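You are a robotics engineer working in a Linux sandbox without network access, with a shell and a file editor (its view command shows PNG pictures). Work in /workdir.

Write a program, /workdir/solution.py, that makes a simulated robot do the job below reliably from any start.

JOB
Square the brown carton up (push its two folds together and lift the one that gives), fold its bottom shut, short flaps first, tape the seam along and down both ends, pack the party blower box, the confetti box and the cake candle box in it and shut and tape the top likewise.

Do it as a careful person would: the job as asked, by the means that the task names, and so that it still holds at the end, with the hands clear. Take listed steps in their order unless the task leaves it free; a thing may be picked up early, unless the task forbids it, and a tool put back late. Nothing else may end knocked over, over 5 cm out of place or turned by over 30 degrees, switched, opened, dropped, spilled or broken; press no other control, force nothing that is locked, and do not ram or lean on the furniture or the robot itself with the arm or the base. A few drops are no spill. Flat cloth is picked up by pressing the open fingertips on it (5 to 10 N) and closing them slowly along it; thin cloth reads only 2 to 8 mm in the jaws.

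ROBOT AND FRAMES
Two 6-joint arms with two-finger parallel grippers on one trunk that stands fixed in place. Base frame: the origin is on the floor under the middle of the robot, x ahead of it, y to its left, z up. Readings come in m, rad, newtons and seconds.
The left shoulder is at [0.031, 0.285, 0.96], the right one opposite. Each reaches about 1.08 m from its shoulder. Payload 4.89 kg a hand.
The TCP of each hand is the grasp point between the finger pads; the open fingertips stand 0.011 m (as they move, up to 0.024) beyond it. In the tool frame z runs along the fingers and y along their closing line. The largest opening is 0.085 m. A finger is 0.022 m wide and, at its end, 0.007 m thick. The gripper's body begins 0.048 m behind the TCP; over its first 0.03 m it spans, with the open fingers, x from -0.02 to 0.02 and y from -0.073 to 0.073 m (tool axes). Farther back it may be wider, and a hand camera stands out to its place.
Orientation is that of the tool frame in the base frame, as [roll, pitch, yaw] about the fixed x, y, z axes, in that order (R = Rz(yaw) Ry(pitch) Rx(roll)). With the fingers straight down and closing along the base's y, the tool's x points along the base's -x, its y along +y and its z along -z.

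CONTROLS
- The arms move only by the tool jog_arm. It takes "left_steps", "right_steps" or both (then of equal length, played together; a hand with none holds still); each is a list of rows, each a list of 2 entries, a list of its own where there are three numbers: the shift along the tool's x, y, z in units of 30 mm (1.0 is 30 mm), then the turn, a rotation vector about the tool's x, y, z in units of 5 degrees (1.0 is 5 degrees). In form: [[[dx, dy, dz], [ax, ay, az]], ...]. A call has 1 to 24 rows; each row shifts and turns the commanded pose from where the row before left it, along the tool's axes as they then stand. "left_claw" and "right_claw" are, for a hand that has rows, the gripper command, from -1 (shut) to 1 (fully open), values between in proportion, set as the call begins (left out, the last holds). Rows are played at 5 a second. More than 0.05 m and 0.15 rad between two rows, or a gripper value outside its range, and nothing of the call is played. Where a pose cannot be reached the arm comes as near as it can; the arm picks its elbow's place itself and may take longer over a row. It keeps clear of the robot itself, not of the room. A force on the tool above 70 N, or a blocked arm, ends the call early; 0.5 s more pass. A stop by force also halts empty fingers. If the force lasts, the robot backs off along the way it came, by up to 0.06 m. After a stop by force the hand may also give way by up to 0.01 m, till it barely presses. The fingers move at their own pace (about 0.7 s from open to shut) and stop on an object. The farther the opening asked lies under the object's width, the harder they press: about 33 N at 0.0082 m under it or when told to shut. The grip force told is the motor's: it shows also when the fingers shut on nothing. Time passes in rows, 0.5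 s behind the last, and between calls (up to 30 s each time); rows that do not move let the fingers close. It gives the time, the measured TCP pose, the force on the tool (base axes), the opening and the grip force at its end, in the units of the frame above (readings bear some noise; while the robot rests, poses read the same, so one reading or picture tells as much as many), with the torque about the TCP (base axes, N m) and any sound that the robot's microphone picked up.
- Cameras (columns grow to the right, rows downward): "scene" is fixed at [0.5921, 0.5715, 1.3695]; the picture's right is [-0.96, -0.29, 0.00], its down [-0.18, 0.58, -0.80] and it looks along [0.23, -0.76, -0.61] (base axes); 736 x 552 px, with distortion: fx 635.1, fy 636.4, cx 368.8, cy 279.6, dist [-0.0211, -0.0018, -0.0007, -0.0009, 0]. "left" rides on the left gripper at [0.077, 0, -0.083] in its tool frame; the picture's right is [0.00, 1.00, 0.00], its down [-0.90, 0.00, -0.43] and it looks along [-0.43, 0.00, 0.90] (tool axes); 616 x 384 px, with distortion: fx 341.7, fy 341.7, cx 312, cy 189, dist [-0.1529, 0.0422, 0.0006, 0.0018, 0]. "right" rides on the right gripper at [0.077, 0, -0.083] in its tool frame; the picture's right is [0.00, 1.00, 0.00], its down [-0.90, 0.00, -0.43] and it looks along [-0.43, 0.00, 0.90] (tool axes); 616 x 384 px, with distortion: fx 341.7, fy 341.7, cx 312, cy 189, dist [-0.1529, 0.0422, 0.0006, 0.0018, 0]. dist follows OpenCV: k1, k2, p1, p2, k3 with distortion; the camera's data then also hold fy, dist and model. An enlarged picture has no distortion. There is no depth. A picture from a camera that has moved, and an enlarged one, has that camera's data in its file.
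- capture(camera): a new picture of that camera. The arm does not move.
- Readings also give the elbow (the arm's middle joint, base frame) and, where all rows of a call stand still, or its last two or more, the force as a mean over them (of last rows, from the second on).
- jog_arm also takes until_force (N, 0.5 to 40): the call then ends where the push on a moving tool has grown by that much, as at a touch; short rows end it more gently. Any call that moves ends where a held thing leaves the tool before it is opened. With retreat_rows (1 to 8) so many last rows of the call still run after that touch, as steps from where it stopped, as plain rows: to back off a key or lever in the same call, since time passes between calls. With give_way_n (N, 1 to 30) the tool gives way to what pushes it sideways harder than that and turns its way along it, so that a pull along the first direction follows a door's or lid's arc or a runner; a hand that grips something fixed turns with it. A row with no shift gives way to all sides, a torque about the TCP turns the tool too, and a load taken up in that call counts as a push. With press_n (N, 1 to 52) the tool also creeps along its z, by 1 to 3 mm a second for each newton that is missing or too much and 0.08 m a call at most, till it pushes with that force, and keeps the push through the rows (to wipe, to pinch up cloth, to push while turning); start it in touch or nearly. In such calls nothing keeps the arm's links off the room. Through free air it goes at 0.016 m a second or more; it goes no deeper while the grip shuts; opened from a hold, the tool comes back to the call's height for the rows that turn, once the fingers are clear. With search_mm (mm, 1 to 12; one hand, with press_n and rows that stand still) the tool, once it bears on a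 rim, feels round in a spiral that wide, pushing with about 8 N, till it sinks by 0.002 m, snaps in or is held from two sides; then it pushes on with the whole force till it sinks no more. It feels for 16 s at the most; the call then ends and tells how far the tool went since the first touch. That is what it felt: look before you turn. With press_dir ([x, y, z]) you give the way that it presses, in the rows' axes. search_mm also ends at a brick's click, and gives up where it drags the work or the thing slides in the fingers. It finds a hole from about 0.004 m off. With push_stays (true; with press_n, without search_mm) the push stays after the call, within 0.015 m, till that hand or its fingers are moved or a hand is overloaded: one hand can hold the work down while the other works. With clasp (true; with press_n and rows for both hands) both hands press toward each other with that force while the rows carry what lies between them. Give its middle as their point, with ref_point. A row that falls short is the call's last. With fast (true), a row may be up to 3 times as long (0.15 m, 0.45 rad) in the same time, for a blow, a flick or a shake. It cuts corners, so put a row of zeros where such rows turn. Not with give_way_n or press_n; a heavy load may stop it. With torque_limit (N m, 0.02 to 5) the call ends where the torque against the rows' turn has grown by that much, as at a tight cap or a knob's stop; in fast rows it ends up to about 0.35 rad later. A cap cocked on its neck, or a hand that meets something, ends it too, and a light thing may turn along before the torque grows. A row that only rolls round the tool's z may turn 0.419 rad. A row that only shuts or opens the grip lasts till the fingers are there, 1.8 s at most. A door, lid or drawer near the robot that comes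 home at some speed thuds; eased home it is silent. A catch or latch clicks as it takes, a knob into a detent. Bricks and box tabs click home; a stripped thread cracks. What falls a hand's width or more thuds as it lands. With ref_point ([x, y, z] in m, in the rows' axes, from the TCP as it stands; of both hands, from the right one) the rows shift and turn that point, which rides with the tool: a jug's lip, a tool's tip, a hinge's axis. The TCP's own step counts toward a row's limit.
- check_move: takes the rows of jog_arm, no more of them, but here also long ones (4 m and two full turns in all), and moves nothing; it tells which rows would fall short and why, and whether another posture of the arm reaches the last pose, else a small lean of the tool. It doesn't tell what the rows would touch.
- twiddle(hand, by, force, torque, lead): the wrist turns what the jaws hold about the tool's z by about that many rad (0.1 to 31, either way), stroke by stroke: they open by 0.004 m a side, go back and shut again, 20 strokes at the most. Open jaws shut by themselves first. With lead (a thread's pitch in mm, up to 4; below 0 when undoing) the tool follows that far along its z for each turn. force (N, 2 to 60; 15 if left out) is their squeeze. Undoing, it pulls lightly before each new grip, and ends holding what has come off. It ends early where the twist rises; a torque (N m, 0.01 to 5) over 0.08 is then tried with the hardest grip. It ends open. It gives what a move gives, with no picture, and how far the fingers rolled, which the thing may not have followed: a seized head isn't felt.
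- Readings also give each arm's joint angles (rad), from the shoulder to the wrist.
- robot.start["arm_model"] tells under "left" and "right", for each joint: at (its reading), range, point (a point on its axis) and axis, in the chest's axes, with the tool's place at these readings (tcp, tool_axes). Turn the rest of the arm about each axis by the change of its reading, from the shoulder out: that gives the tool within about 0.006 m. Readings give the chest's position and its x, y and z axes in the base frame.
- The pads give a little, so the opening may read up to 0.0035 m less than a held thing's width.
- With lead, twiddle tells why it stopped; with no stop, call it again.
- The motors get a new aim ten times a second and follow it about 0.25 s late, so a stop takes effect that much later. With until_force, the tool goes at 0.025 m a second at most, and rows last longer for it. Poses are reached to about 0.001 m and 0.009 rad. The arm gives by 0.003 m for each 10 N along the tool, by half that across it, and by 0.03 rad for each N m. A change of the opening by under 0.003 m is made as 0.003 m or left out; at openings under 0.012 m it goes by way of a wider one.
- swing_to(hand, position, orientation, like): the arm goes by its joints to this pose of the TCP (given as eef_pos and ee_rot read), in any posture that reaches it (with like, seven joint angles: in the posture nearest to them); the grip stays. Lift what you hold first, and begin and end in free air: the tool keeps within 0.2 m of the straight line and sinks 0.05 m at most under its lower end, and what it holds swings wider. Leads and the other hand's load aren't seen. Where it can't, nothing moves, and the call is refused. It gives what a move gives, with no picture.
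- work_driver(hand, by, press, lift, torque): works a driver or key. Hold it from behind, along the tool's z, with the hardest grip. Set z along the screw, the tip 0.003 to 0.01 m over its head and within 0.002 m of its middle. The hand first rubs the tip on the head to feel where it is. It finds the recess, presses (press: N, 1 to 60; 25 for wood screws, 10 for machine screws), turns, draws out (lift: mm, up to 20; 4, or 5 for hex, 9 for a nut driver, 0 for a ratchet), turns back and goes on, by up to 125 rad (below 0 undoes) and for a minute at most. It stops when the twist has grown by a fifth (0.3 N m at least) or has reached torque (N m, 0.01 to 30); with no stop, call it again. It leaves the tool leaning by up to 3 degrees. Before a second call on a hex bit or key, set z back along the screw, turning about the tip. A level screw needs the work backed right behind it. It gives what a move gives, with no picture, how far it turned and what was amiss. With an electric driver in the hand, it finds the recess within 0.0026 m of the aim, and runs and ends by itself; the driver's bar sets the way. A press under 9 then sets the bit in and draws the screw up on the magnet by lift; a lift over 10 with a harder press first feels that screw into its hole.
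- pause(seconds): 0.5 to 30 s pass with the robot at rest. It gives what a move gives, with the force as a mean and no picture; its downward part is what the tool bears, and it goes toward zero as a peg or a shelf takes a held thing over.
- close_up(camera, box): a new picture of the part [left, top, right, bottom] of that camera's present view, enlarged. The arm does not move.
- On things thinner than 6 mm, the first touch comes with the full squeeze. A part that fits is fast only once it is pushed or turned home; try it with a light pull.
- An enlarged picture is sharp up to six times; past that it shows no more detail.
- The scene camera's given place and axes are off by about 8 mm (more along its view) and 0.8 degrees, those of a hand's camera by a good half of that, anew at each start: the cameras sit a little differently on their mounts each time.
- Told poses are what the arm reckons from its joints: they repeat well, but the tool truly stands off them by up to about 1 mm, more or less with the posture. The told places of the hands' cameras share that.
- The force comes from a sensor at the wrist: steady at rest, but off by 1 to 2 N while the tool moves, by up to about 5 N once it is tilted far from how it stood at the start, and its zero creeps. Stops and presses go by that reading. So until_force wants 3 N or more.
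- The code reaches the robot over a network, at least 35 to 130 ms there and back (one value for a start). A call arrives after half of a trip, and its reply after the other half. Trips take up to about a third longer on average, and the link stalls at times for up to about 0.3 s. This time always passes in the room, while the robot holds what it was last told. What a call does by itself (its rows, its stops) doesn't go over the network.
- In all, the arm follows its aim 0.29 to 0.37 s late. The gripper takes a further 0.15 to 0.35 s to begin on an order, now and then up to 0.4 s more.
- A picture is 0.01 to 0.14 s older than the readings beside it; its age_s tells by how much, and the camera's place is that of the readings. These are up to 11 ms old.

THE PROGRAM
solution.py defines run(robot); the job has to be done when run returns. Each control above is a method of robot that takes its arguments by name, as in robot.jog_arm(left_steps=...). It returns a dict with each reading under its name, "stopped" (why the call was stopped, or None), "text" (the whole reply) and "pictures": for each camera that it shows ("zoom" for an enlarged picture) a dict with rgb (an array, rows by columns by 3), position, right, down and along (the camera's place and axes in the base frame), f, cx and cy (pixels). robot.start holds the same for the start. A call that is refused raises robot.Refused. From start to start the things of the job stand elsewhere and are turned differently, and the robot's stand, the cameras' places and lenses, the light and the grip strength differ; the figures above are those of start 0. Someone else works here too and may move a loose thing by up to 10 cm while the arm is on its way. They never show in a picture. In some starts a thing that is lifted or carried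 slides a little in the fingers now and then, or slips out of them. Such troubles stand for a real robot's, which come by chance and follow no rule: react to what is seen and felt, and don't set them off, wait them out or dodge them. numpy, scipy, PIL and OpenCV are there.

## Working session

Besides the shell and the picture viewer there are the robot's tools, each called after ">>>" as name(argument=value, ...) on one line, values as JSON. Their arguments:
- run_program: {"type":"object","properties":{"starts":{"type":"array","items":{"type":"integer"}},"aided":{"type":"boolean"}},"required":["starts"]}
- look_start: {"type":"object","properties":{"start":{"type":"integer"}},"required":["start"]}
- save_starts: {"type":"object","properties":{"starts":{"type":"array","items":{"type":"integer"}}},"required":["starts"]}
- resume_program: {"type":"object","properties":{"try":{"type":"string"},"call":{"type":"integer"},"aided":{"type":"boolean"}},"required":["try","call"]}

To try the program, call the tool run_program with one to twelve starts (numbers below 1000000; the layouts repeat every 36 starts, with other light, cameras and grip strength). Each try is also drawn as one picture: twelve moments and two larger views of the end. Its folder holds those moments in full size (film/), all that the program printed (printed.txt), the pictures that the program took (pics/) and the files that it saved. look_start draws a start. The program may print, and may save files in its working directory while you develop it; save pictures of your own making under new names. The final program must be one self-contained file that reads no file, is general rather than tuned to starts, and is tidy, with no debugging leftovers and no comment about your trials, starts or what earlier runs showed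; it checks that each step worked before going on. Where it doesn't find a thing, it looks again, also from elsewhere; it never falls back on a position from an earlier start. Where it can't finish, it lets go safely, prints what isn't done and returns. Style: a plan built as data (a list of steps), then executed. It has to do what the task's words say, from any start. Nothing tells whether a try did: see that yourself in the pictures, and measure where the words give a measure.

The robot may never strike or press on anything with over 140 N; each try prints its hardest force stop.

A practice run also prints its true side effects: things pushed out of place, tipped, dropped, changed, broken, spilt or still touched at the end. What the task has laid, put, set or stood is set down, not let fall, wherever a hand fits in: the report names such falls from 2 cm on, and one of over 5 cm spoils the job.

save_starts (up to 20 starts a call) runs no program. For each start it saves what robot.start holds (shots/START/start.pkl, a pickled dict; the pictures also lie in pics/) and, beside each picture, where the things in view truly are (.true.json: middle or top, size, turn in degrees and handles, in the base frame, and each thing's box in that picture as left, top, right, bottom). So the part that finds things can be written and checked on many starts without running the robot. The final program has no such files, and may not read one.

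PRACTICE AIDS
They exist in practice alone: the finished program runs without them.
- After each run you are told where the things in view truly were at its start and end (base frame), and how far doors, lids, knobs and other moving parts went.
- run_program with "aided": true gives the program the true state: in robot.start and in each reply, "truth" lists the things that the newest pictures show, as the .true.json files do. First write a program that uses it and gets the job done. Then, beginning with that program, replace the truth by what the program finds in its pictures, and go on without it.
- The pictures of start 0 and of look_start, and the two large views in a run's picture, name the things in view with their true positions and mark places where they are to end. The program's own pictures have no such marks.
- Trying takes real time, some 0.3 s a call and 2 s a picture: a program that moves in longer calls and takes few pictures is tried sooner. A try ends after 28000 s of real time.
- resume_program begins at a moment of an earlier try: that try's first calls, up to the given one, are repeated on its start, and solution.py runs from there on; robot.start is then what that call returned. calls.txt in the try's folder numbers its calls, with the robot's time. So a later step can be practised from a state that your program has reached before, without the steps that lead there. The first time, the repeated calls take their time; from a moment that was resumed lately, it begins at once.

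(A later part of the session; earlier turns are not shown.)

View /workdir/v/t.png

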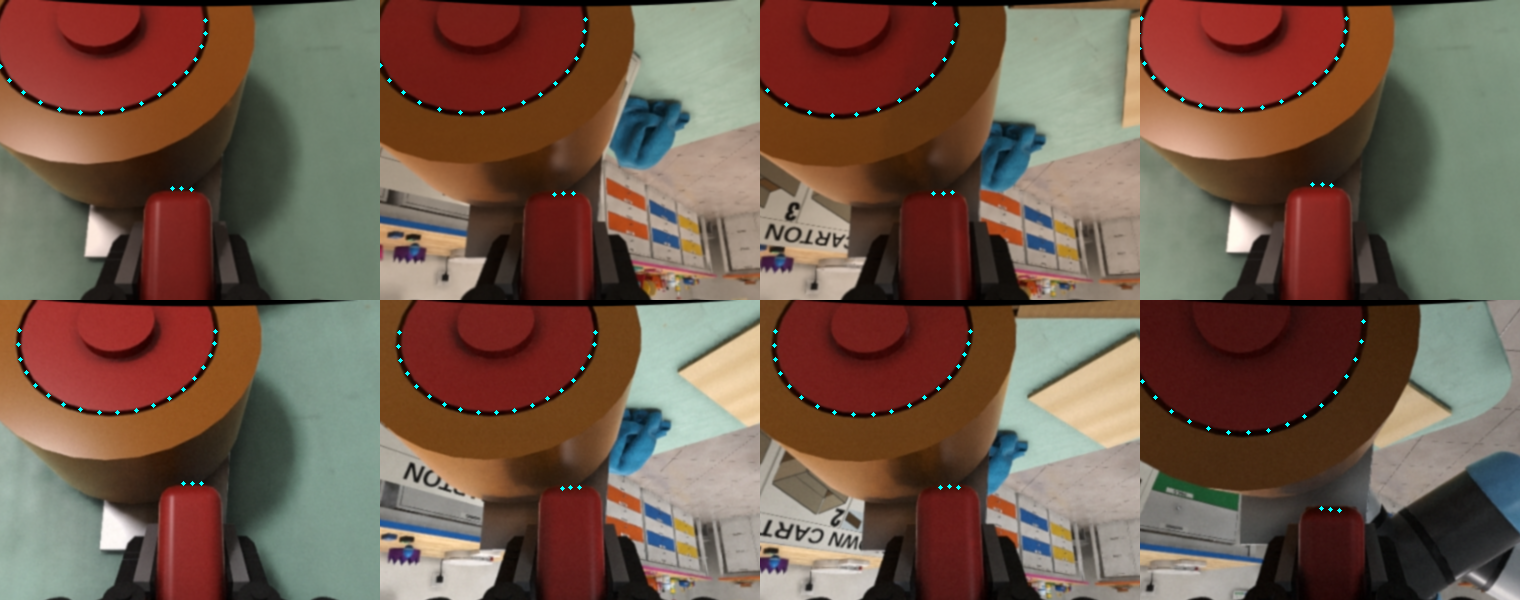

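```bash
cd /workdir && wc -l src/*.py && cat src/e_job.py
```

```text
  204 src/a_geo.py
  194 src/b_motion.py
  148 src/c_world.py
  364 src/d_vision.py
  137 src/e_job.py
  660 src/f_steps.py
   61 src/g_main.py
 1768 total


# ---------------------------------------------------------------- looking

CAMERA = pose_of((0.077, 0, -0.083), np.column_stack([(0, 1, 0), unit((-0.903, 0, -0.43)), unit((-0.43, 0, 0.903))]))
# Two rounds of views over the table: hand, target, and azimuth and elevation of the camera from there.
SURVEYS = ([("left", (0.80, 0.17), 180, 72), ("left", (0.80, 0.05), 115, 58), ("left", (0.80, 0.10), -125, 62),
            ("right", (0.78, -0.48), 180, 72), ("right", (0.80, -0.10), -150, 66), ("right", (0.78, -0.28), -105, 56),
            ("right", (0.78, -0.33), 125, 62)],
           [("left", (0.70, 0.20), 140, 78), ("left", (0.74, -0.05), 75, 66), ("left", (0.72, -0.20), 150, 84),
            ("right", (0.72, -0.22), -130, 84), ("right", (0.72, -0.58), -140, 70), ("right", (0.86, -0.52), 150, 60)])
FLAT_CARTON = Carton(0.8, -0.2, 0.0)
LEAST_SHARE, LEAST_MATCH = 0.56, 0.2


def view_pose(target, azimuth, elevation, distance):
    """The tool pose whose camera sees the target from there, clear of the fingers."""
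    out = np.array([cos(azimuth), sin(azimuth), 0])
    along = -out * cos(elevation - 5) - UP * sin(elevation - 5)
    right = np.cross(out, UP)
    eye = np.asarray(target) + distance * (out * cos(elevation) + UP * sin(elevation))
    return pose_of(eye, np.column_stack([right, np.cross(along, right), along])) @ inverse(CAMERA)


class Job:
    """What the steps share: the arms, the cameras and what is known of the things."""

    def __init__(self, robot):
        self.robot, self.world = robot, World()
        self.arms = Arms(robot, self.world.obstacles)
        self.mounts = dict.fromkeys(HANDS, TOLD_MOUNT)
        self.swatches = {hand: [] for hand in HANDS}
        self.put_down = self.gauge = None

    def view(self, hand):
        picture = self.robot.capture(camera=hand)["pictures"][hand]
        return View(picture, self.swatches[hand]).remounted(self.mounts[hand].error)

    def look(self, hand, target, azimuth, elevation, distance):
        """A list with the view of the target from there, or from as near there as the arm gets; empty if it gets nowhere near."""
        offsets = sorted(product((0, 15, -15, 30, -30, 50, -50), (0, 10, -10, 20), (0, 0.06)), key=lambda o: abs(o[0]) + 1.5 * abs(o[1]) + 300 * o[2])
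        for round_, up, away in offsets:
            pose = view_pose(target, azimuth + round_, min(88, elevation + up), distance + away)
            if self.arms.fits(hand, pose, 0.03):
                self.arms.travel(hand, pose, grip=0.085)
                return [self.view(hand)]
        return []

    def survey(self):
        """Finds all the things of the job, from a second round of views if one is missing."""
        views = {hand: [] for hand in HANDS}
        for places in SURVEYS:
            for hand, (x, y), azimuth, elevation in places:
                self.arms.retire(other_than(hand))
                views[hand] += self.look(hand, (x, y, TABLE), azimuth, elevation, 0.48)
            missing = self.find_things(views["left"], views["right"])
            if missing is None:
                return
        raise Trouble(f"the {missing} is not to be seen")

    def find_things(self, left, right):
        """Notes where these views show the things. Returns the name of the first that they do not show."""
        world = self.world
        states = [world.carton or FLAT_CARTON] + world.other_states
        starts = [(x, y, states[0].heading + turned) for x, y in blobs(right, "carton", TABLE + states[0].middle) for turned in (-30, 0, 30)]
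        if not self.note_carton(right, states, starts):
            return "carton"
        right = [view.remounted(self.mounts["right"].error) for view in right]
        views = left + right
        if world.edge is None:
            world.edge, world.left_end = find_table(views)
        gun = search(right, "gun", GUN_RESTS, 360)
        boxes = {name: search(views, name, box_rests(name, BOARD[2])[:1]) for name in BOXES if name not in world.packed}
        for name, fit in {"gun": gun, **boxes}.items():
            if fit.match < LEAST_MATCH:
                return name
        middle = np.mean([fit.thing for fit in boxes.values()], axis=0) if world.board is None else world.board
        board = find_resting(views, "board", [shift(z=BOARD[2] / 2)], all_ways([middle[:2, 3]]))
        if board.match < LEAST_MATCH:
            return "board"
        world.gun, world.board = gun.thing, board.thing
        for name, fit in boxes.items():
            world.boxes[name] = find_resting(views, name, box_rests(name, world.floor_under(fit.thing))[:1], [place_of(fit.thing)]).thing
        return None

    def note_carton(self, views, states, starts=()):
        """Takes the carton to be in the state that these views of the right hand bear out best, if they bear out any."""
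        carton, mount, share = max((find_carton(views, state, self.mounts["right"], starts) for state in states), key=lambda found: found[2])
        if share > LEAST_SHARE:
            self.world.carton, self.world.other_states, self.mounts["right"] = carton, [], mount
        return share > LEAST_SHARE

    def see_carton(self, guess, *other_states, keep_left=False):
        """Finds the carton, which should be as guessed but may be in one of the other states. Returns the views."""
        self.world.carton, self.world.other_states = guess, list(other_states)
        if not keep_left:
            self.arms.retire("left")
        sides = ((-175, 60), (-110, 55)) if guess.lying else ((guess.heading - 125, 52), (guess.heading + 170, 62))
        for round_, up, away in ((0, 0, 0), (-20, 8, 0.07)):
            views = [view for azimuth, elevation in sides
                     for view in self.look("right", guess.block.pose[:3, 3], azimuth + round_, elevation + up, (0.48 if guess.lying else 0.44) + away)]
            if views and self.note_carton(views, [guess, *other_states]):
                return views
        raise Trouble("the carton is not as it should be")

    def see_gun(self):
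        """Takes a closer look at the tape gun on the table."""
        last = self.world.gun @ shift(*GUN_MIDDLE)
        views = self.look("right", apply(self.world.gun, (-0.185, 0.04, 0)), 180, 76, 0.38)
        fit = find_resting(views, "gun", GUN_RESTS, [place_of(last)])
        if fit.match < LEAST_MATCH or apart(last, fit.thing @ shift(*GUN_MIDDLE))[0] > 0.04:
            raise Trouble("the tape gun is not where it should be")
        self.world.gun = fit.thing

    def see_box(self, hand, name):
        """Takes a closer look at a box from where the hand hovers over it."""
        last = self.world.boxes[name]
        fit = find_resting([self.view(hand)], name, box_rests(name, self.world.floor_under(last)), [place_of(last)])
        if fit.match < LEAST_MATCH or apart(last, fit.thing)[0] > 0.022:
            raise Trouble(f"the {name} is not where it should be")
        self.world.boxes[name] = fit.thing

    def gauge_gun(self):
        """Notes how the gun that has just been gripped shows in the hand."""
        view, gun = self.view("right"), self.arms.pose("right") @ inverse(GUN_GRIP)
        self.gauge = gun_gauge(view, gun, gun_marks(view, gun))
        if abs(self.gauge[-1] - HANDLE_FRONT) > 0.009:
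            raise Trouble("the tape gun's handle is not gripped at the right place")

    def grip_on_gun(self, most_swivel):
        """The hand's pose in the held gun's frame, with any slide since it was gripped."""
        gripped = inverse(GUN_GRIP)
        in_hand, miss = slid_gun(self.view("right"), self.arms.pose("right"), gripped, self.gauge)
        far, angle = apart(gripped, in_hand)
        if miss > 0.0015 or angle > most_swivel:
            raise Trouble("the tape gun has swivelled in the fingers")
        return inverse(in_hand) if far > 0.005 else GUN_GRIP
```

```bash
cd /workdir && cat src/d_vision.py
```

```text
# ---------------------------------------------------------------- seeing

CORNERS = np.array(list(product((-1.0, 1.0), repeat=3)))
TABLE_MIDDLE = CORNERS * (0.15, 0.42, 0) + (0.84, -0.18, TABLE)
# The table's colour as the logarithms of red to green, of blue to green and of green; the things' by hue and strength.
MINT = (-0.19, -0.05, 5.25)
TINTS = {"party blower box": (181, 11, 0.4, 0.55), "confetti box": (-83, 11, 0.4, 0.55), "cake candle box": (35, 10, 0.15, 0.25),
         "tape": (-58, 16, 0.58, 0.72)}


def ramp(value, low, high):
    return np.clip((value - low) / (high - low), 0, 1)


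def corners_of(block):
    return apply(block.pose, CORNERS * block.half)


def sample(image, pixels):
    """An image's values at (column, row) places, given as an array of rows by columns by 2."""
    return cv2.remap(image, pixels.astype(np.float32), None, cv2.INTER_LINEAR)


# How far a hand camera sits off its told place (m, degrees), and a matrix that weighs changes of that.
Mount = namedtuple("Mount", "error weight")
TOLD_MOUNT = Mount(np.zeros(6), np.diag(1 / np.array([0.004] * 3 + [0.45] * 3)))


class View:
    """A picture without its distortion. Its colours are told by hue, strength and light.

    The table is the gauge for them: its colour here is added to the swatches, those of this camera's earlier pictures.
    """

    def __init__(self, picture, swatches):
        self.told = self.pose = pose_of(picture["position"], np.column_stack([picture[axis] for axis in ("right", "down", "along")]))
        lens = np.array([[picture["f"], 0, picture["cx"]], [0, picture.get("fy", picture["f"]), picture["cy"]], [0, 0, 1]])
        self.focal, self.centre = 0.92 * picture["f"], lens[:2, 2]
        wider = np.array([[self.focal, 0, self.centre[0]], [0, self.focal, self.centre[1]], [0, 0, 1]])
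        layers = np.dstack([picture["rgb"], np.ones(picture["rgb"].shape[:2])]).astype(np.float32)
        layers = cv2.undistort(layers, lens, np.array(picture.get("dist", np.zeros(5)), float), None, wider)
        self.rgb = cv2.GaussianBlur(layers[..., :3], (0, 0), 0.7)
        red, green, blue = np.log(self.rgb + 4).transpose(2, 0, 1)
        u, v = red - green, blue - green
        mint = (u + v < -0.13) & (u > -0.42) & (np.abs(v) < 0.22) & (green > 4.2) & (self.cover([TABLE_MIDDLE]) > 0)
        if mint.mean() > 0.02:
            swatches.append((np.median(u[mint]), np.median(v[mint]), np.percentile(green[mint], 75)))
        gauge = np.median(swatches or [MINT], axis=0)
        u, v = u - gauge[0] + MINT[0], v - gauge[1] + MINT[1]
        self.hue, self.strength, self.light = np.degrees(np.arctan2(v, u)), np.hypot(u, v), green - gauge[2]
        black = ramp(self.light, -1.0, -1.3) * ramp(self.strength, 0.25, 0.15)
        self.telling = np.float32(cv2.erode(np.float32(layers[..., 3] > 0.99), np.ones((5, 5))) * (1 - black))

    def remounted(self, error):
        """The same picture for a camera that sits off its told place by that much."""
        view = copy(self)
        view.pose = self.told @ shift(*error[:3]) @ turn(*error[3:])
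        return view

    def pixels(self, points):
        local = apply(inverse(self.pose), points)
        return local[..., :2] / np.maximum(local[..., 2:], 0.01) * self.focal + self.centre

    def on_level(self, pixels, height, frame=np.eye(4)):
        """Where the rays through these pixels meet that height of a frame."""
        pose = inverse(frame) @ self.pose
        rays = np.insert((np.asarray(pixels) - self.centre) / self.focal, 2, 1, axis=-1) @ pose[:3, :3].T
        return pose[:3, 3] + rays * (height - pose[2, 3]) / np.minimum(rays[..., 2:], -1e-3)

    def cover(self, solids):
        """The mask of the picture that these convex solids, each given by its corners, would fill."""
        mask = np.zeros(self.rgb.shape[:2], np.uint8)
        pixels = np.clip(self.pixels(np.vstack(solids)) * 8, -30000, 30000).astype(np.int32)
        for part in np.split(pixels, np.cumsum([len(solid) for solid in solids])[:-1]):
            cv2.fillConvexPoly(mask, cv2.convexHull(part), 1, shift=3)
        return mask

    def tinted(self, hue, width, weak, strong):
        return ramp(np.abs(wrap(self.hue - hue)), 1.4 * width, width) * ramp(self.strength, weak, strong)

    def colour(self, name):
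        """How much each pixel has the colour of that thing, from 0 to 1."""
        if name == "table":
            return self.tinted(-162, 22, 0.08, 0.13) * ramp(self.strength, 0.5, 0.38)
        if name == "board":
            return self.tinted(-62, 18, 0.12, 0.17) * ramp(self.strength, 0.42, 0.34) * ramp(self.light, -0.7, -0.5)
        if name == "carton":
            return self.tinted(-55, 22, 0.2, 0.3) * (1 - ramp(self.strength, 0.42, 0.33) * ramp(self.light, -0.5, -0.35))
        if name == "gun":
            return np.maximum(self.colour("tape"), self.tinted(-4, 14, 0.3, 0.5))
        return self.tinted(*TINTS[name])

    def evidence(self, name):
        """Maps that are 1 where a pixel speaks for that thing, -1 against it and 0 where it tells nothing; a box's second is for its label."""
        own = self.colour(name)
        if name in BOXES:
            table = self.colour("table") * ramp(self.light, 0.15, 0.05)
            against = np.maximum.reduce([self.colour(other) for other in ("board", "carton", *BOXES) if other != name] + [table])
        else:
            against = np.maximum(self.colour("table"), 0.15) if name == "board" else 1.0
        body = np.float32((own - (1 - own) * against) * self.telling)
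        return [body, -body - np.float32(0.5 * own)] if name in BOXES else [body]


def blobs(views, name, height, most=3):
    """Where the largest patches of a thing's colour lie, taken to be at that height. Boxes are not sought on the tape gun's side."""
    places, right_end = [], -0.38 if name in BOXES else -0.9
    for view in views:
        mask = cv2.morphologyEx(np.uint8(view.colour(name) * view.telling > 0.5), cv2.MORPH_CLOSE, np.ones((9, 9)))
        _, _, stats, centres = cv2.connectedComponentsWithStats(mask)
        largest = [k for k in 1 + np.argsort(-stats[1:, cv2.CC_STAT_AREA])[:most] if stats[k, cv2.CC_STAT_AREA] > 60]
        places += [view.on_level(centres[k], height)[:2] for k in largest]
    return [place for place in places if 0.53 < place[0] < 1.15 and right_end < place[1] < 0.5]


Fit = namedtuple("Fit", "thing score match")


HUB, HANDLE_FRONT = np.array([-0.1035, 0.059, 0.024]), -0.162
SOLIDS = {"gun": [CORNERS * (0.066, 0.011, 0.018) + (-0.229, 0.033, 0),
                  np.array([HUB + (ROLL * cos(angle), ROLL * sin(angle), z) for angle in range(0, 360, 12) for z in (0, -0.048)])],
          "board": [CORNERS * BOARD / 2]}


def solids_of(name, thing):
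    """For each map of a thing's evidence, the convex solids that should cover it."""
    if name == "carton":
        return [[corners_of(plate) for plate in thing.plates()]]
    if name in BOXES:
        body, label = corners_of(box_block(name, thing)), apply(thing, CORNERS * BOXES[name] * (0.42, 0.23, 0.23))
        return [[body], [label * (1, 1, 0) + UP * body[:, 2].max()]]
    return [[apply(thing, solid) for solid in SOLIDS[name]]]


def fit_shape(views, name, placed, starts, steps, tries=3):
    """Climbs from the best starts to the values for which the thing, as placed(values) has it, covers the most evidence.

    The match is the share of its picture that has its colour, in the second best view or the only one.
    """
    maps = [view.evidence(name) for view in views]

    def tally(values, views=views, maps=maps):
        shape = solids_of(name, placed(values))
        masks = [(image, view.cover(solids)) for view, layers in zip(views, maps) for image, solids in zip(layers, shape)]
        return sum(cv2.mean(image, mask)[0] * cv2.countNonZero(mask) for image, mask in masks)

    def climb(values):
        best, scale = tally(values), 1.0
        while scale > 0.04:
            before = best
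            for step in np.vstack([np.diag(steps), -np.diag(steps)]) * scale:
                while (score := tally(values + step)) > best:
                    values, best = values + step, score
            scale *= 0.5 if best == before else 1.0
        matches = [tally(values, [view], [[np.maximum(layers[0], 0)]]) / max(400.0, tally(values, [view], [[view.telling]]))
                   for view, layers in zip(views, maps)]
        return Fit(placed(values), best, min(sorted(matches)[-2:], default=0.0))
    starts = sorted(np.array(starts, float), key=lambda values: -tally(values))
    return max((climb(values) for values in starts[:tries]), key=lambda fit: fit.score, default=Fit(None, 0.0, 0.0))


def steepness(view, pixels, normals, reach):
    """Along lines through the pixels, in half pixels: their places, and how fast the colour changes there."""
    lines = pixels[:, None] + np.arange(-reach, reach + 0.1, 0.5)[:, None] * normals[:, None]
    return lines, np.linalg.norm(sample(view.rgb, lines + 0.7 * normals[:, None]) - sample(view.rgb, lines - 0.7 * normals[:, None]), axis=2)


def outline_marks(view, plates, reach):
    """Points on the carton's outline as (plate, place in it), with their normals and where the picture has that edge."""
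    marks, normals = [], []
    for index, plate in enumerate(plates):
        seen = view.pixels(corners_of(plate))
        hull = cv2.convexHull(np.float32(seen), returnPoints=False).ravel()
        for a, b in zip(hull, np.roll(hull, -1)):
            side = seen[b] - seen[a]
            for share in np.arange(4, np.hypot(*side) - 4, 4) / np.hypot(*side):
                marks.append((index, *(CORNERS[a] + share * (CORNERS[b] - CORNERS[a])) * plate.half))
                normals.append(unit((side[1], -side[0])))
    marks, normals = np.array(marks), np.array(normals)
    lines, steep = steepness(view, view.pixels(marked_points(plates, marks)), normals, reach)
    brown, beside = np.float32(view.colour("carton")), 2.5 * normals[:, None]
    step = sample(brown, lines - beside) - sample(brown, lines + beside)
    rows, best = np.arange(len(marks)), np.argmax(steep * ramp(step, 0.3, 0.7), axis=1)
    around = np.clip(best[:, None] + np.arange(-2, 3), 0, steep.shape[1] - 1)
    pull = steep[rows[:, None], around] - steep[rows[:, None], around].min(axis=1, keepdims=True) + 1e-6
    edges = np.einsum("nk,nkd->nd", pull / pull.sum(axis=1, keepdims=True), lines[rows[:, None], around])
    outside = lines[:, [steep.shape[1] // 2]] + beside
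    bare = sample(view.cover([corners_of(plate) for plate in plates]), outside)[:, 0] == 0
    told = sample(view.telling, outside + beside)[:, 0] > 0.8
    good = bare & told & (step[rows, best] > 0.6)
    return marks[good], normals[good], edges[good], np.sum(bare & told)


def marked_points(plates, marks):
    poses = np.array([plate.pose for plate in plates])[marks[:, 0].astype(int)]
    return np.einsum("nij,nj->ni", poses[:, :3, :3], marks[:, 1:]) + poses[:, :3, 3]


def fit_outline(views, carton, mount):
    """Fits the carton's outline and with it the camera's mount. Returns both and the share of the outline that shows."""
    first = np.array([carton.x, carton.y, carton.heading, carton.corner, *carton.flaps])
    slack = np.array([0.02, 0.02, 5, 5 if carton.corner > 10 else 0.1, 2, 2, 2, 2])

    def shaped(values):
        return replace(carton, x=values[0], y=values[1], heading=values[2], corner=values[3], flaps=tuple(values[4:8]))

    def misses(values):
        plates = shaped(values).plates()
        return np.concatenate([np.sum((view.remounted(values[8:]).pixels(marked_points(plates, marks)) - edges) * normals, axis=1)
                               for view, (marks, normals, edges, _) in zip(views, found)])

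    def residuals(values):
        miss = misses(values)
        soft = np.sign(miss) * np.sqrt(np.log1p((miss / 0.8) ** 2)) * 0.5
        return np.concatenate([soft, (values[:8] - first) / slack, mount.weight @ (values[8:] - mount.error)])
    values = np.concatenate([first, mount.error])
    for reach in (9, 5, 3):
        found = [outline_marks(view.remounted(values[8:]), shaped(values).plates(), reach) for view in views]
        result = least_squares(residuals, values, x_scale=np.concatenate([slack, [0.004] * 3, [0.45] * 3]), ftol=1e-4)
        values = result.x
    spread = np.linalg.inv(result.jac.T @ result.jac)[8:, 8:]
    share = np.sum(np.abs(misses(values)) < 1.5) / max(100, sum(marks[3] for marks in found))
    return shaped(values), Mount(values[8:], np.linalg.cholesky(np.linalg.inv(spread)).T), share


def hidden(view, points, blocks):
    """Which points lie behind one of the blocks."""
    behind = np.zeros(len(points), bool)
    for block in blocks:
        eye, way = apply(inverse(block.pose), view.pose[:3, 3]), (points - view.pose[:3, 3]) @ block.pose[:3, :3] + 1e-9
        a, b = (-block.half - eye) / way, (block.half - eye) / way
        enter = np.minimum(a, b).max(axis=1)
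        behind |= (enter < np.maximum(a, b).min(axis=1)) & (enter < 0.99)
    return behind


def fit_flaps(views, carton):
    """Tries each flap at all folds, for the one where its free edge shows and the card's colour is covered best."""
    maps = [view.evidence("carton")[0] for view in views]

    def folded(wall, fold):
        return replace(carton, flaps=carton.flaps[:wall] + (fold,) + carton.flaps[wall + 1:])

    def score(wall, fold):
        plates = folded(wall, fold).plates()
        solids, flap = [corners_of(plate) for plate in plates], plates.pop(3 * wall + 1)
        edge = apply(flap.pose, np.linspace((-0.9, 0, 1), (0.9, 0, 1), 24) * flap.half)
        total = -0.04 * abs(fold - carton.flaps[wall])
        for view, image in zip(views, maps):
            pixels = view.pixels(edge)
            normals = np.tile(unit((pixels[-1] - pixels[0])[::-1] * (1, -1)), (len(edge), 1))
            lines, steep = steepness(view, pixels, normals, 2)
            contrast = (steep / (sample(view.rgb, lines).mean(axis=2) + 15)).max(axis=1)
            shown = ~hidden(view, edge, plates) & (sample(view.telling, lines).max(axis=1) > 0.5)
            total += np.sum(np.clip(contrast / 0.15 - 1, -1, 1)[shown]) + np.sum(image * view.cover(solids)) / 60
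        return total
    for wall, folds in ((FRONT, range(-60, 92, 3)), (BACK, range(-60, 92, 3)), (LEFT, range(-21, 130, 3)), (RIGHT, range(-21, 130, 3))):
        carton = folded(wall, max([carton.flaps[wall], *map(float, folds)], key=lambda fold: score(wall, fold)))
    return carton


def find_carton(views, guess, mount, starts):
    """The carton near the guess or one of these (x, y, heading), as fit_outline gives it."""
    def shaped(values):
        return replace(guess, x=values[0], y=values[1], heading=values[2], corner=float(np.clip(values[3], 2, 178)))
    starts = [(guess.x + x, guess.y + y, guess.heading) for x, y in product((0, -0.06, 0.06), repeat=2)] + list(starts)
    carton = fit_shape(views, "carton", shaped, [(*start, guess.corner) for start in starts], (0.012, 0.012, 5, 6), tries=2).thing
    if not carton.lying and min(carton.flaps) < 80:
        carton = fit_flaps(views, carton)
    return fit_outline(views, carton, mount)


def find_table(views):
    """The x of the table's near edge and the y of its left end."""
    xs, ys = np.arange(0.4, 0.8, 0.0025), np.arange(-0.5, 0.4, 0.005)
    grid = np.stack([*np.meshgrid(xs, ys), np.full((len(ys), len(xs)), TABLE)], axis=-1)
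    maps = [np.float32((2 * np.maximum(view.colour("table"), view.colour("carton")) - 1) * view.telling) for view in views]
    votes = np.sign(sum(sample(image, view.pixels(grid)) for view, image in zip(views, maps)))
    edge = np.argmin(np.cumsum(votes[ys < 0.2].sum(axis=0)))
    return xs[edge], ys[np.argmax(np.cumsum(np.percentile(votes[:, edge:edge + 28], 70, axis=1)))]


def find_resting(views, name, rests, places):
    """The best fit of a thing that lies in one of these rests near one of these (x, y, heading)."""
    fits = [fit_shape(views, name, lambda values: flat_pose(*values) @ rest, places, (0.008, 0.008, 6)) for rest in rests]
    return max(fits, key=lambda fit: fit.score)


def all_ways(places, period=180):
    return [(x, y, heading) for x, y in places for heading in range(0, period, 20)]


def search(views, name, rests, period=180):
    """The best fit of a thing at any group of patches of its colour."""
    places, fits = blobs(views, name, TABLE + 0.03), [Fit(None, 0.0, 0.0)]
    while places:
        near = [np.linalg.norm(place - places[0]) < 0.12 for place in places]
        fits.append(find_resting(views, name, rests, all_ways(compress(places, near), period)))
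        places = list(compress(places, np.logical_not(near)))
    return max(fits, key=lambda fit: fit.score * min(fit.match, 0.3))


def box_rests(name, floor):
    """A box flat and on its side, at that height over the table."""
    return [shift(z=floor + BOXES[name][2] / 2), shift(z=floor + BOXES[name][1] / 2) @ turn(x=90)]


# Flat, upside down, on its edge with the roll down and with the roll up.
GUN_RESTS = [shift(z=height) @ turn(y=nod) @ turn(x=roll) @ shift(*-GUN_MIDDLE)
             for height, nod, roll in ((GUN_HEIGHT, 0, 0), (GUN_HEIGHT, 0, 180), (0.0526, -20.7, -90), (0.047, -6.6, 90))]


def box_slide(view, name, tool, in_hand):
    """How far a held box lies along its length from where it was gripped."""
    fit = fit_shape([view], name, lambda values: tool @ in_hand @ shift(values[0], 0, values[1]) @ turn(y=values[2]),
                    [(x, 0, nod) for x, nod in product(np.arange(-0.03, 0.031, 0.01), (0, -8, 8))], (0.003, 0.003, 2))
    return (inverse(tool @ in_hand) @ fit.thing)[0, 3] if fit.match > 0.3 else 0.0


def gun_marks(view, gun):
    """Pixels on the dark ring round the held gun's hub, and on the front of its handle."""
    spokes = view.pixels(apply(gun, [HUB + np.outer(np.linspace(0.024, 0.052, 200), (cos(angle), sin(angle), 0)) for angle in range(90, 271, 10)]))
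    light = cv2.GaussianBlur(sample(view.rgb.sum(axis=2), spokes), (41, 1), 5)
    lines = view.pixels(apply(gun, [np.linspace((-0.185, y, 0.018), (-0.145, y, 0.018), 200) for y in (0.03, 0.033, 0.036)]))
    red = sample(np.float32(view.tinted(-4, 14, 0.3, 0.5)), lines)
    return (spokes[np.arange(len(spokes)), light.argmin(axis=1)], lines[np.arange(len(lines)), np.cumsum(red - 0.5, axis=1).argmax(axis=1)])


def gun_gauge(view, gun, marks):
    """What these marks measure on a gun in that pose: the ring's radii and where the handle ends."""
    ring, front = (view.on_level(pixels, height, gun) for pixels, height in zip(marks, (HUB[2], 0.018)))
    return np.concatenate([np.linalg.norm(ring - HUB, axis=1), front[:, 0]])


def slid_gun(view, tool, in_hand, gauge, slack=(0.006, 0.006, 5)):
    """The gun in the tool frame after a slide between the pads, for which it measures that gauge, and how far it misses."""
    def slid(values):
        return shift(values[0], 0, values[1]) @ turn(y=values[2]) @ in_hand

    def residuals(values):
        return np.concatenate([(gun_gauge(view, tool @ slid(values), marks) - gauge) / 0.0004, values / slack])
    values = np.zeros(3)
    for _ in range(3):
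        marks = gun_marks(view, tool @ slid(values))
        values = least_squares(residuals, values, x_scale=slack, loss="soft_l1").x
    return slid(values), 0.0004 * np.median(np.abs(residuals(values)))


def tape_gaps(views, carton):
    """The parts of the seam, and of the walls under its ends, on which none of these views shows tape."""
    top, end = carton.rim + CARD / 2, LONG / 2 + CARD / 2
    parts = {f"stretch {k + 1} of the seam": (np.linspace((0, y - 0.015, top), (0, y + 0.015, top), 9), UP) for k, y in enumerate((-0.08, -0.04, 0, 0.04, 0.08))}
    for name, way in (("the left end", 1), ("the right end", -1)):
        parts[name] = (np.linspace((0, way * end, top - 0.014), (0, way * end, top - 0.034), 9), (0, way, 0))

    def shows(view, line, normal):
        strips = apply(carton.frame, [line + (x, 0, 0) for x in (-0.007, 0.007, -0.052, 0.052)])
        if unit(view.pose[:3, 3] - strips.mean(axis=(0, 1))) @ carton.frame[:3, :3] @ normal < 0.3:
            return False
        strength, light = (np.median(sample(image, view.pixels(strips)), axis=1) for image in (view.strength, view.light))
        return np.all((strength[:2] > strength[2:].min() + 0.2) | (light[:2] > light[2:].max() + 0.25))
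    return [name for name, part in parts.items() if not any(shows(view, *part) for view in views)]
```

```bash
cd /workdir && cat src/f_steps.py | head -340
```

```text
# ---------------------------------------------------------------- opening the carton

WORK_HEADING = 50.0
OPENED, STOOD_CORNER = 25.0, 53.0
PINCH_DEPTH = 0.012
TIP_HEADING, TIP_LEAN, TIP_PITCH = 30.0, 30.0, 50.0


def sides(poses):
    """Turns a list of {hand: pose} into {hand: list of poses}."""
    return {hand: [pair[hand] for pair in poses] for hand in poses[0]}


def best_place(job, carton, places, room):
    """Of (x, y, heading, cost), the cheapest place that leaves this room beside the other things."""
    def cost(place):
        block = carton.at(flat_pose(*place[:3])).block
        gaps = [min(gap_between(block, thing) for thing in things) for things in (job.world.left_things(), job.world.right_things())]
        return place[3] + sum(200 * max(0.0, want - gap) ** 2 / want for want, gap in zip(room, gaps))
    return flat_pose(*min(places, key=cost)[:3])


def fold_pose(frame, way, y, z=0.0, lean=0.0):
    """The open fingers against the lying carton's left (way 1) or right (way -1) fold."""
    return frame @ aim((0, y, z + 0.003 + 0.011 * sin(lean)), (0, -way * sin(lean), -cos(lean)), (0, way, 0), fingertip(0.05))


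def flat_place(job):
    """Where the flat carton leaves room for a hand at each fold, in reach of both."""
    world, fold, places = job.world, (LONG + SHORT) / 2 + 0.023, []
    for x, y, heading in product(np.arange(0.755, 0.84, 0.025), np.arange(-0.38, -0.09, 0.01), (0, -10, 10)):
        frame = flat_pose(x, y, heading)
        left = [joints_for("left", fold_pose(frame, 1, fold - advance, 0, lean)) for advance, lean in ((0.055, 0), (0.11, 20))]
        if x > world.edge + 0.1 and all(angles is not None and angles[2] > 0.4 for angles in left):
            room = min(room_for_hand(fold_pose(frame, way, way * fold), world.left_things() + world.right_things()) for way in (1, -1))
            places.append((x, y, heading, abs(y + 0.25) + 2 * abs(x - 0.78) + 0.005 * abs(heading) + 20 * max(0.0, 0.02 - room)))
    return best_place(job, world.carton, places, (0.03, 0.03))


def lay_ready(job):
    """Slides the flat carton to where both hands can get at its folds."""
    arms, world = job.arms, job.world
    for _ in range(5):
        carton, goal = world.carton, flat_place(job)
        far, angle = apart(carton.frame, goal)
        if carton.corner > OPENED or (far < 0.015 and angle < 4):
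            return

        def tips(frame, height):
            return {"left": aim(apply(frame, (-0.07, 0.14, height)), (0.3, -0.3, -1), (-1, 0, 0), fingertip(0) + 0.004),
                    "right": aim(apply(frame, (-0.02, -0.14, height)), (0, 0, -1), (-1, 0, 0), fingertip(0))}
        for hand, pose in tips(carton.frame, 0.07).items():
            arms.travel(hand, pose, grip=0)
        arms.follow(**tips(carton.frame, 0.02))
        arms.push(11, 0.03, left=-UP, right=-UP)
        sunk = {hand: arms.aimed[hand][2, 3] - pose[2, 3] for hand, pose in tips(carton.frame, 0).items()}
        way = [tips(blend(carton.frame, goal, share), 0) for share in np.linspace(0, 1, 7)[1:]]
        arms.follow(step=0.012, rest=1, **{hand: [shift(z=sunk[hand]) @ pose for pose in poses] for hand, poses in sides(way).items()})
        arms.nudge(left=0.07 * UP, right=0.07 * UP)
        job.see_carton(carton.at(goal))
    raise Trouble("the flat carton does not come to lie ready")


def square_up(job):
    """Pushes the two folds together and lifts the one that gives till the walls stand square."""
    arms, carton = job.arms, job.world.carton
    if carton.corner > OPENED:
        return
    frame, across = carton.frame, carton.frame[:3, 1]
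    fold = LONG / 2 + carton.skew + 0.011
    for hand, way in zip(HANDS, (1, -1)):
        arms.travel(hand, fold_pose(frame, way, way * (fold + 0.012), 0.1), grip=0.05)
    arms.approach(left=fold_pose(frame, 1, fold + 0.012), right=fold_pose(frame, -1, -fold - 0.012))
    arms.push(7, 0.03, left=-across, right=across)
    left, right = (apply(inverse(frame), arms.pose(hand)[:3, 3])[1] for hand in HANDS)

    def folds(corner, squeeze):
        closed = SHORT * (1 - cos(corner))
        advance = min(closed, 0.08)
        return {"left": fold_pose(frame, 1, left - advance - squeeze, 0, np.clip((corner - 35) / 2, 0, 20)),
                "right": fold_pose(frame, -1, right + closed - advance + squeeze, SHORT * (sin(corner) - sin(carton.corner)))}
    arms.follow(step=0.008, **folds(carton.corner, 0.0145))
    rise = [(4, 0.0145), (7, 0.01), (11, 0.0065), (18, 0.0035), (30, 0.001)] + [(corner, 0) for corner in range(40, 91, 10)]
    arms.follow(step=0.008, swing=3.5, **sides([folds(*stage) for stage in rise if stage[0] > carton.corner]))
    back = [folds(corner, 0)["right"] for corner in range(80, 39, -10)]
    arms.follow(step=0.015, right=back + [shift(*-0.025 * across) @ back[-1], shift(*-0.035 * across + 0.08 * UP) @ back[-1]])
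    arms.nudge(left=0.02 * across + 0.01 * UP)
    arms.nudge(left=0.05 * across + 0.16 * UP)
    floor = left - 0.011 - 0.08 - LONG / 2
    job.see_carton(carton.at(frame @ shift(y=floor - SHORT / 2 * cos(42)), corner=42.0))
    if job.world.carton.corner <= OPENED:
        raise Trouble("the carton has not opened")


def pinch_pose(carton, lean=0.0, back=0.0):
    """The hand on the middle of the back wall's flap, leaning outward."""
    point = (carton.half_depth, -carton.skew, WALL / 2 + FLAP - PINCH_DEPTH + back)
    return carton.body @ aim(point, (-sin(lean), 0, -cos(lean)), (0, -1, 0))


def pinch(job, pose, free):
    """Takes the flap with the right hand, coming from a free pose."""
    arms = job.arms
    arms.travel("right", free, grip=0.055)
    arms.approach(right=pose)
    arms.take("right", 0, 0.0015, 0.014, "the flap")
    job.world.held.add("carton")


def let_go_of_flap(job):
    job.arms.release("right", 0.05)
    job.arms.nudge(right=0.07 * UP)
    job.world.held.discard("carton")


def work_place(job):
    """Where the standing carton is in reach of both hands, clear of the other things and of a hand that takes a box."""
    world = job.world
    standing = replace(world.carton, corner=90.0, lying=False, flaps=(0.0,) * 4)
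    x, places = max(0.7, world.edge + 0.1), []
    for y in np.arange(-0.32, -0.17, 0.01):
        spread = standing.at(flat_pose(x, y, WORK_HEADING), flaps=(-36.0, 0.0, -36.0, 0.0)).plates()
        rooms = [max(room_for_hand(grip, spread) for grip in box_grips(name, box)[:2]) for name, box in world.boxes.items()]
        places.append((x, y, WORK_HEADING, abs(y + 0.2) + 5 * standing.sealed * max(0.0, 0.025 - min(rooms))))
    return best_place(job, standing, places, (0.035, 0.03))


def stand_up(job):
    """Takes the carton by its back wall's flap, the roof's as it lies, and stands it at the work place with that flap on top."""
    arms, world, carton = job.arms, job.world, job.world.carton
    goal = carton.at(work_place(job), lying=False, corner=max(carton.corner, STOOD_CORNER))

    def stands_there():
        far, angle = apart(world.carton.frame, goal.frame)
        return not world.carton.lying and far < 0.035 and angle < 12
    if stands_there():
        return
    lean = (16 if carton.sealed else 22) * carton.lying
    start = shift(z=0.004 * carton.lying) @ pinch_pose(carton, lean)
    pinch(job, start, shift(*0.06 * carton.body[:3, 2]) @ start)
    world.other_states = [goal]
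    hand, half = inverse(carton.block.pose) @ pinch_pose(carton), carton.block.half

    def hanging(frame, pitch):
        """The hand's pose where the carton, tipped up by that much, hangs just clear of the things on the table."""
        return frame @ shift(z=half[0] * cos(pitch) + half[2] * sin(pitch) + 0.03) @ turn(y=pitch - 90) @ hand
    midway, first = blend(carton.frame, replace(goal, heading=carton.heading).frame, 0.7), lean if carton.lying else 90
    way = [hanging(blend(carton.frame, midway, share), first + (90 - first) * share) for share in np.linspace(0, 1, 9)]
    arms.follow(step=0.02, swing=4.5, right=way + [shift(z=0.03) @ pinch_pose(goal)], rest=2)
    arms.follow(step=0.003, until=4, right=shift(z=-0.003) @ pinch_pose(goal))
    let_go_of_flap(job)
    job.see_carton(goal, carton)
    if not stands_there():
        raise Trouble("the carton does not stand at the work place")


def fork_pose(carton, back=0.0):
    """The left hand's open fingers astride the corner between the front wall and the left wall."""
    half = carton.corner / 2
    inward = np.array([sin(half), -cos(half), 0])
    depth = (0.015 * cos(half) - CARD / 2) / sin(half) - back
    point = np.array([-carton.half_depth, LONG / 2 + carton.skew, 0.02]) + depth * inward
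    return carton.body @ aim(point, inward * sin(58) - UP * cos(58), -inward, fingertip(0.03) - 0.007)


def true_up(job):
    """Shears the standing carton past square so that it springs back to square."""
    arms, farthest = job.arms, 130.0
    for _ in range(4):
        carton = job.world.carton
        if carton.corner > 85:
            return
        pinch(job, pinch_pose(carton), pinch_pose(carton, back=0.07))
        arms.travel("left", fork_pose(carton, 0.07), grip=0.03)
        arms.approach(left=fork_pose(carton, 0.008))

        def stages(start, end):
            return sides([{"left": fork_pose(replace(carton, corner=corner)), "right": pinch_pose(replace(carton, corner=corner), back=0.002)}
                          for corner in np.linspace(start, end, 12)])
        arms.follow(step=0.012, rest=2, **stages(carton.corner, farthest))
        arms.follow(step=0.015, **stages(farthest, 90))
        arms.follow(left=fork_pose(replace(carton, corner=90.0), 0.08))
        let_go_of_flap(job)
        job.see_carton(replace(carton, corner=90.0))
        farthest = min(150.0, farthest + 1.3 * (90 - job.world.carton.corner))
    raise Trouble("the carton does not stay square")


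# ---------------------------------------------------------------- folding the flaps

def flap_pose(carton, wall, fold, radius, lean, sway=0.0, face=1):
    """The shut fingertips on the outer (face 1) or inner (face -1) side of a flap that is folded so far."""
    out = np.array([(-1, 0, 0), (0, 1, 0), (1, 0, 0), (0, -1, 0)][wall], float)
    hinge = out * SHORT / 2 + UP * carton.rim if wall in (FRONT, BACK) else out * LONG / 2 + UP * (carton.rim - 0.004)
    normal = face * (out * cos(fold) + UP * sin(fold))
    along = -UP - out * sin(lean) / cos(lean) - np.cross(UP, out) * sin(sway) / cos(sway)
    bulk = 0.002 + np.abs(normal @ aim((0, 0, 0), along, out)[:3, :2]) @ (0.01, 0.006)
    return carton.frame @ aim(hinge + radius * (UP * cos(fold) - out * sin(fold)) + bulk * normal, along, out, fingertip(0))


def sweep_flaps(job, pair, folds):
    """Brings both hands down to the first fold, takes them through the others and lifts them off."""
    arms = job.arms
    for hand, pose in pair(folds[0]).items():
        arms.travel(hand, pose @ shift(z=-0.045), grip=0)
    arms.approach(**pair(folds[0]))
    for start, end in zip(folds, folds[1:]):
        arms.follow(step=0.015, rest=1, **sides([pair(fold) for fold in np.linspace(start, end, 2 + int(abs(end - start) / 7))]))
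    arms.follow(**{hand: arms.aimed[hand] @ shift(z=-0.05) for hand in HANDS})


def long_flap_poses(carton, radius, lean, face):
    return lambda fold: {"left": flap_pose(carton, BACK, fold, radius, lean, lean + 5, face),
                         "right": flap_pose(carton, FRONT, fold, radius, lean, 0, face)}


def spread_long_flaps(job):
    """Bends both long flaps outward, so that the hand and its camera fit in between."""
    for farthest in (-65, -80):
        carton = job.world.carton
        sweep_flaps(job, long_flap_poses(carton, 0.06, 20, -1), (max(carton.flaps[FRONT], carton.flaps[BACK]) + 22, farthest, -10))
        job.see_carton(replace(carton, flaps=(-33.0, carton.flaps[LEFT], -33.0, carton.flaps[RIGHT])))
        if max(job.world.carton.flaps[FRONT], job.world.carton.flaps[BACK]) < -22:
            return
    raise Trouble("the long flaps do not stay spread")


def fold_short_flaps(job):
    """Folds both short flaps well into the carton, so that they spring back to level."""
    for deepest in (165, 172, 172):
        carton = job.world.carton

        def pair(fold):
            return {"left": flap_pose(carton, LEFT, fold, 0.058, np.clip(165 - fold, 5, 25)),
                    "right": flap_pose(carton, RIGHT, fold, 0.058, np.interp(fold, (20, 80, 130, 160), (3, 14, 14, 5)))}
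        sweep_flaps(job, pair, (min(carton.flaps[LEFT], carton.flaps[RIGHT], 60) - 22, deepest, 70))
        job.see_carton(replace(carton, flaps=(carton.flaps[FRONT], 92.0, carton.flaps[BACK], 92.0)))
        if min(job.world.carton.flaps[LEFT], job.world.carton.flaps[RIGHT]) > 83:
            return
    raise Trouble("the short flaps do not stay down")


def fold_long_flaps(job):
    """Folds both long flaps down on the short ones; they spring half way back."""
    carton = job.world.carton
    sweep_flaps(job, long_flap_poses(carton, 0.05, 25, 1), (min(carton.flaps[FRONT], carton.flaps[BACK]) - 24, 95, 30))
    job.see_carton(replace(carton, flaps=(45.0, carton.flaps[LEFT], 45.0, carton.flaps[RIGHT])))
    if min(job.world.carton.flaps[FRONT], job.world.carton.flaps[BACK]) < 28:
        raise Trouble("the long flaps are not folded")


# ---------------------------------------------------------------- taping

TAPE_DOWN, GUN_LIFT = 0.058, 0.14


def gets_down_to(job, grip, height):
    """Whether the right hand can come down to this grip from that height."""
    world = job.world
    things = world.carton.plates() + world.boxes_besides(None)
    return reaches("right", [shift(z=share * height) @ grip for share in (1, 0.5, 0)]) and room_for_hand(grip, things) > 0


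def working_grip(job):
    """The grip to tape with, twisted a little where the arm's reach needs that, or None if the gun does not lie ready for it."""
    gun = job.world.gun
    nominal = gun @ GUN_GRIP
    grips = (shift(*nominal[:3, 3]) @ turn(z=twist) @ pose_of(axes=nominal[:3, :3]) for twist in sorted(range(-14, 15), key=abs))
    return next((grip for grip in grips if gets_down_to(job, grip, GUN_LIFT)), None) if gun[2, 2] > 0.7 else None


def grip_gun(job, grip, in_gun, widths, height, place):
    """Grips the gun, so that the hand has that pose in the gun's frame, to be set down at that place."""
    arms, world = job.arms, job.world
    opening = min(0.085, widths[1] + 0.032)
    arms.travel("right", shift(z=height) @ grip, grip=opening)
    arms.follow(right=shift(z=0.07) @ grip)
    arms.approach(right=grip)
    arms.take("right", 0, *widths, "the tape gun")
    world.held.add("gun")
    arms.load["right"] = np.column_stack([apply(inverse(in_gun), GUN_BALLS[:, :3]), GUN_BALLS[:, 3]])

    def put_down():
        arms.travel("right", shift(z=height) @ place @ in_gun)
        if not arms.follow(step=0.005, until=10, right=shift(z=0.015) @ place @ in_gun):
            arms.follow(step=0.003, until=5, right=shift(z=-0.01) @ place @ in_gun)
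        arms.release("right", opening)
        world.held.discard("gun")
        world.gun = world.gun_home
        drawn = arms.aimed["right"] @ shift(z=-0.04)
        arms.follow(step=0.015, right=[drawn, shift(z=0.06) @ drawn])
    job.put_down = put_down


def take_gun(job):
    world, grip = job.world, working_grip(job)
    if grip is None:
        raise Trouble("the tape gun does not lie ready")
    if world.gun_home is None:
        world.gun_home = grip @ inverse(GUN_GRIP)
    grip_gun(job, grip, GUN_GRIP, (0.019, 0.028), GUN_LIFT, world.gun_home)
    job.gauge_gun()
    job.arms.follow(step=0.02, right=shift(z=GUN_LIFT) @ grip)


def fetch_gun(job):
    """Brings a fallen gun back to its place. One that stands on its edge is taken by its roll, and leant over till it settles on its side."""
    gun, place, height = job.world.gun, job.world.gun_home, 0.08
    if gun[2, 2] < -0.7:
        raise Trouble("the tape gun lies upside down")
    point, widths, tilts = apply(gun, GUN_HOLD[:3, 3]), (0.019, 0.028), (30, 15, 0, -15)
    if gun[2, 2] < 0.7:
        point, widths, tilts = apply(gun, (-0.112, HUB[1], 0)) + 0.036 * UP, (0.044, 0.062), (0, 15, -15, 30, -30)
        edge, lean = (-ROLLER, 40) if gun[2, 1] > 0 else (HUB[1] + ROLL, -40)
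        place = place @ shift(0, edge, -GUN_HEIGHT) @ turn(x=lean) @ shift(0, -edge, GUN_HEIGHT)
    level = flat_pose(*point[:2], heading_of(gun), point[2])
    for sway, tilt, spin in product((0, 12, -12), tilts, (0, 180)):
        hand = turn(y=-tilt) @ turn(x=180) @ turn(z=spin)
        grip, in_gun = level @ turn(x=sway) @ hand, inverse(gun) @ level @ hand
        if gets_down_to(job, grip, height) and gets_down_to(job, place @ in_gun, height):
            grip_gun(job, grip, in_gun, widths, height, place)
            job.arms.follow(step=0.02, right=shift(z=height) @ grip)
            job.put_down()
            return
    raise Trouble("the tape gun is out of reach")


def ready_gun(job):
    """Sees to it that the gun lies ready to be taken."""
    for _ in range(3):
        job.see_gun()
        if working_grip(job) is not None:
            return
        fetch_gun(job)
    raise Trouble("the tape gun does not come to lie ready")


def put_gun_back(job):
```

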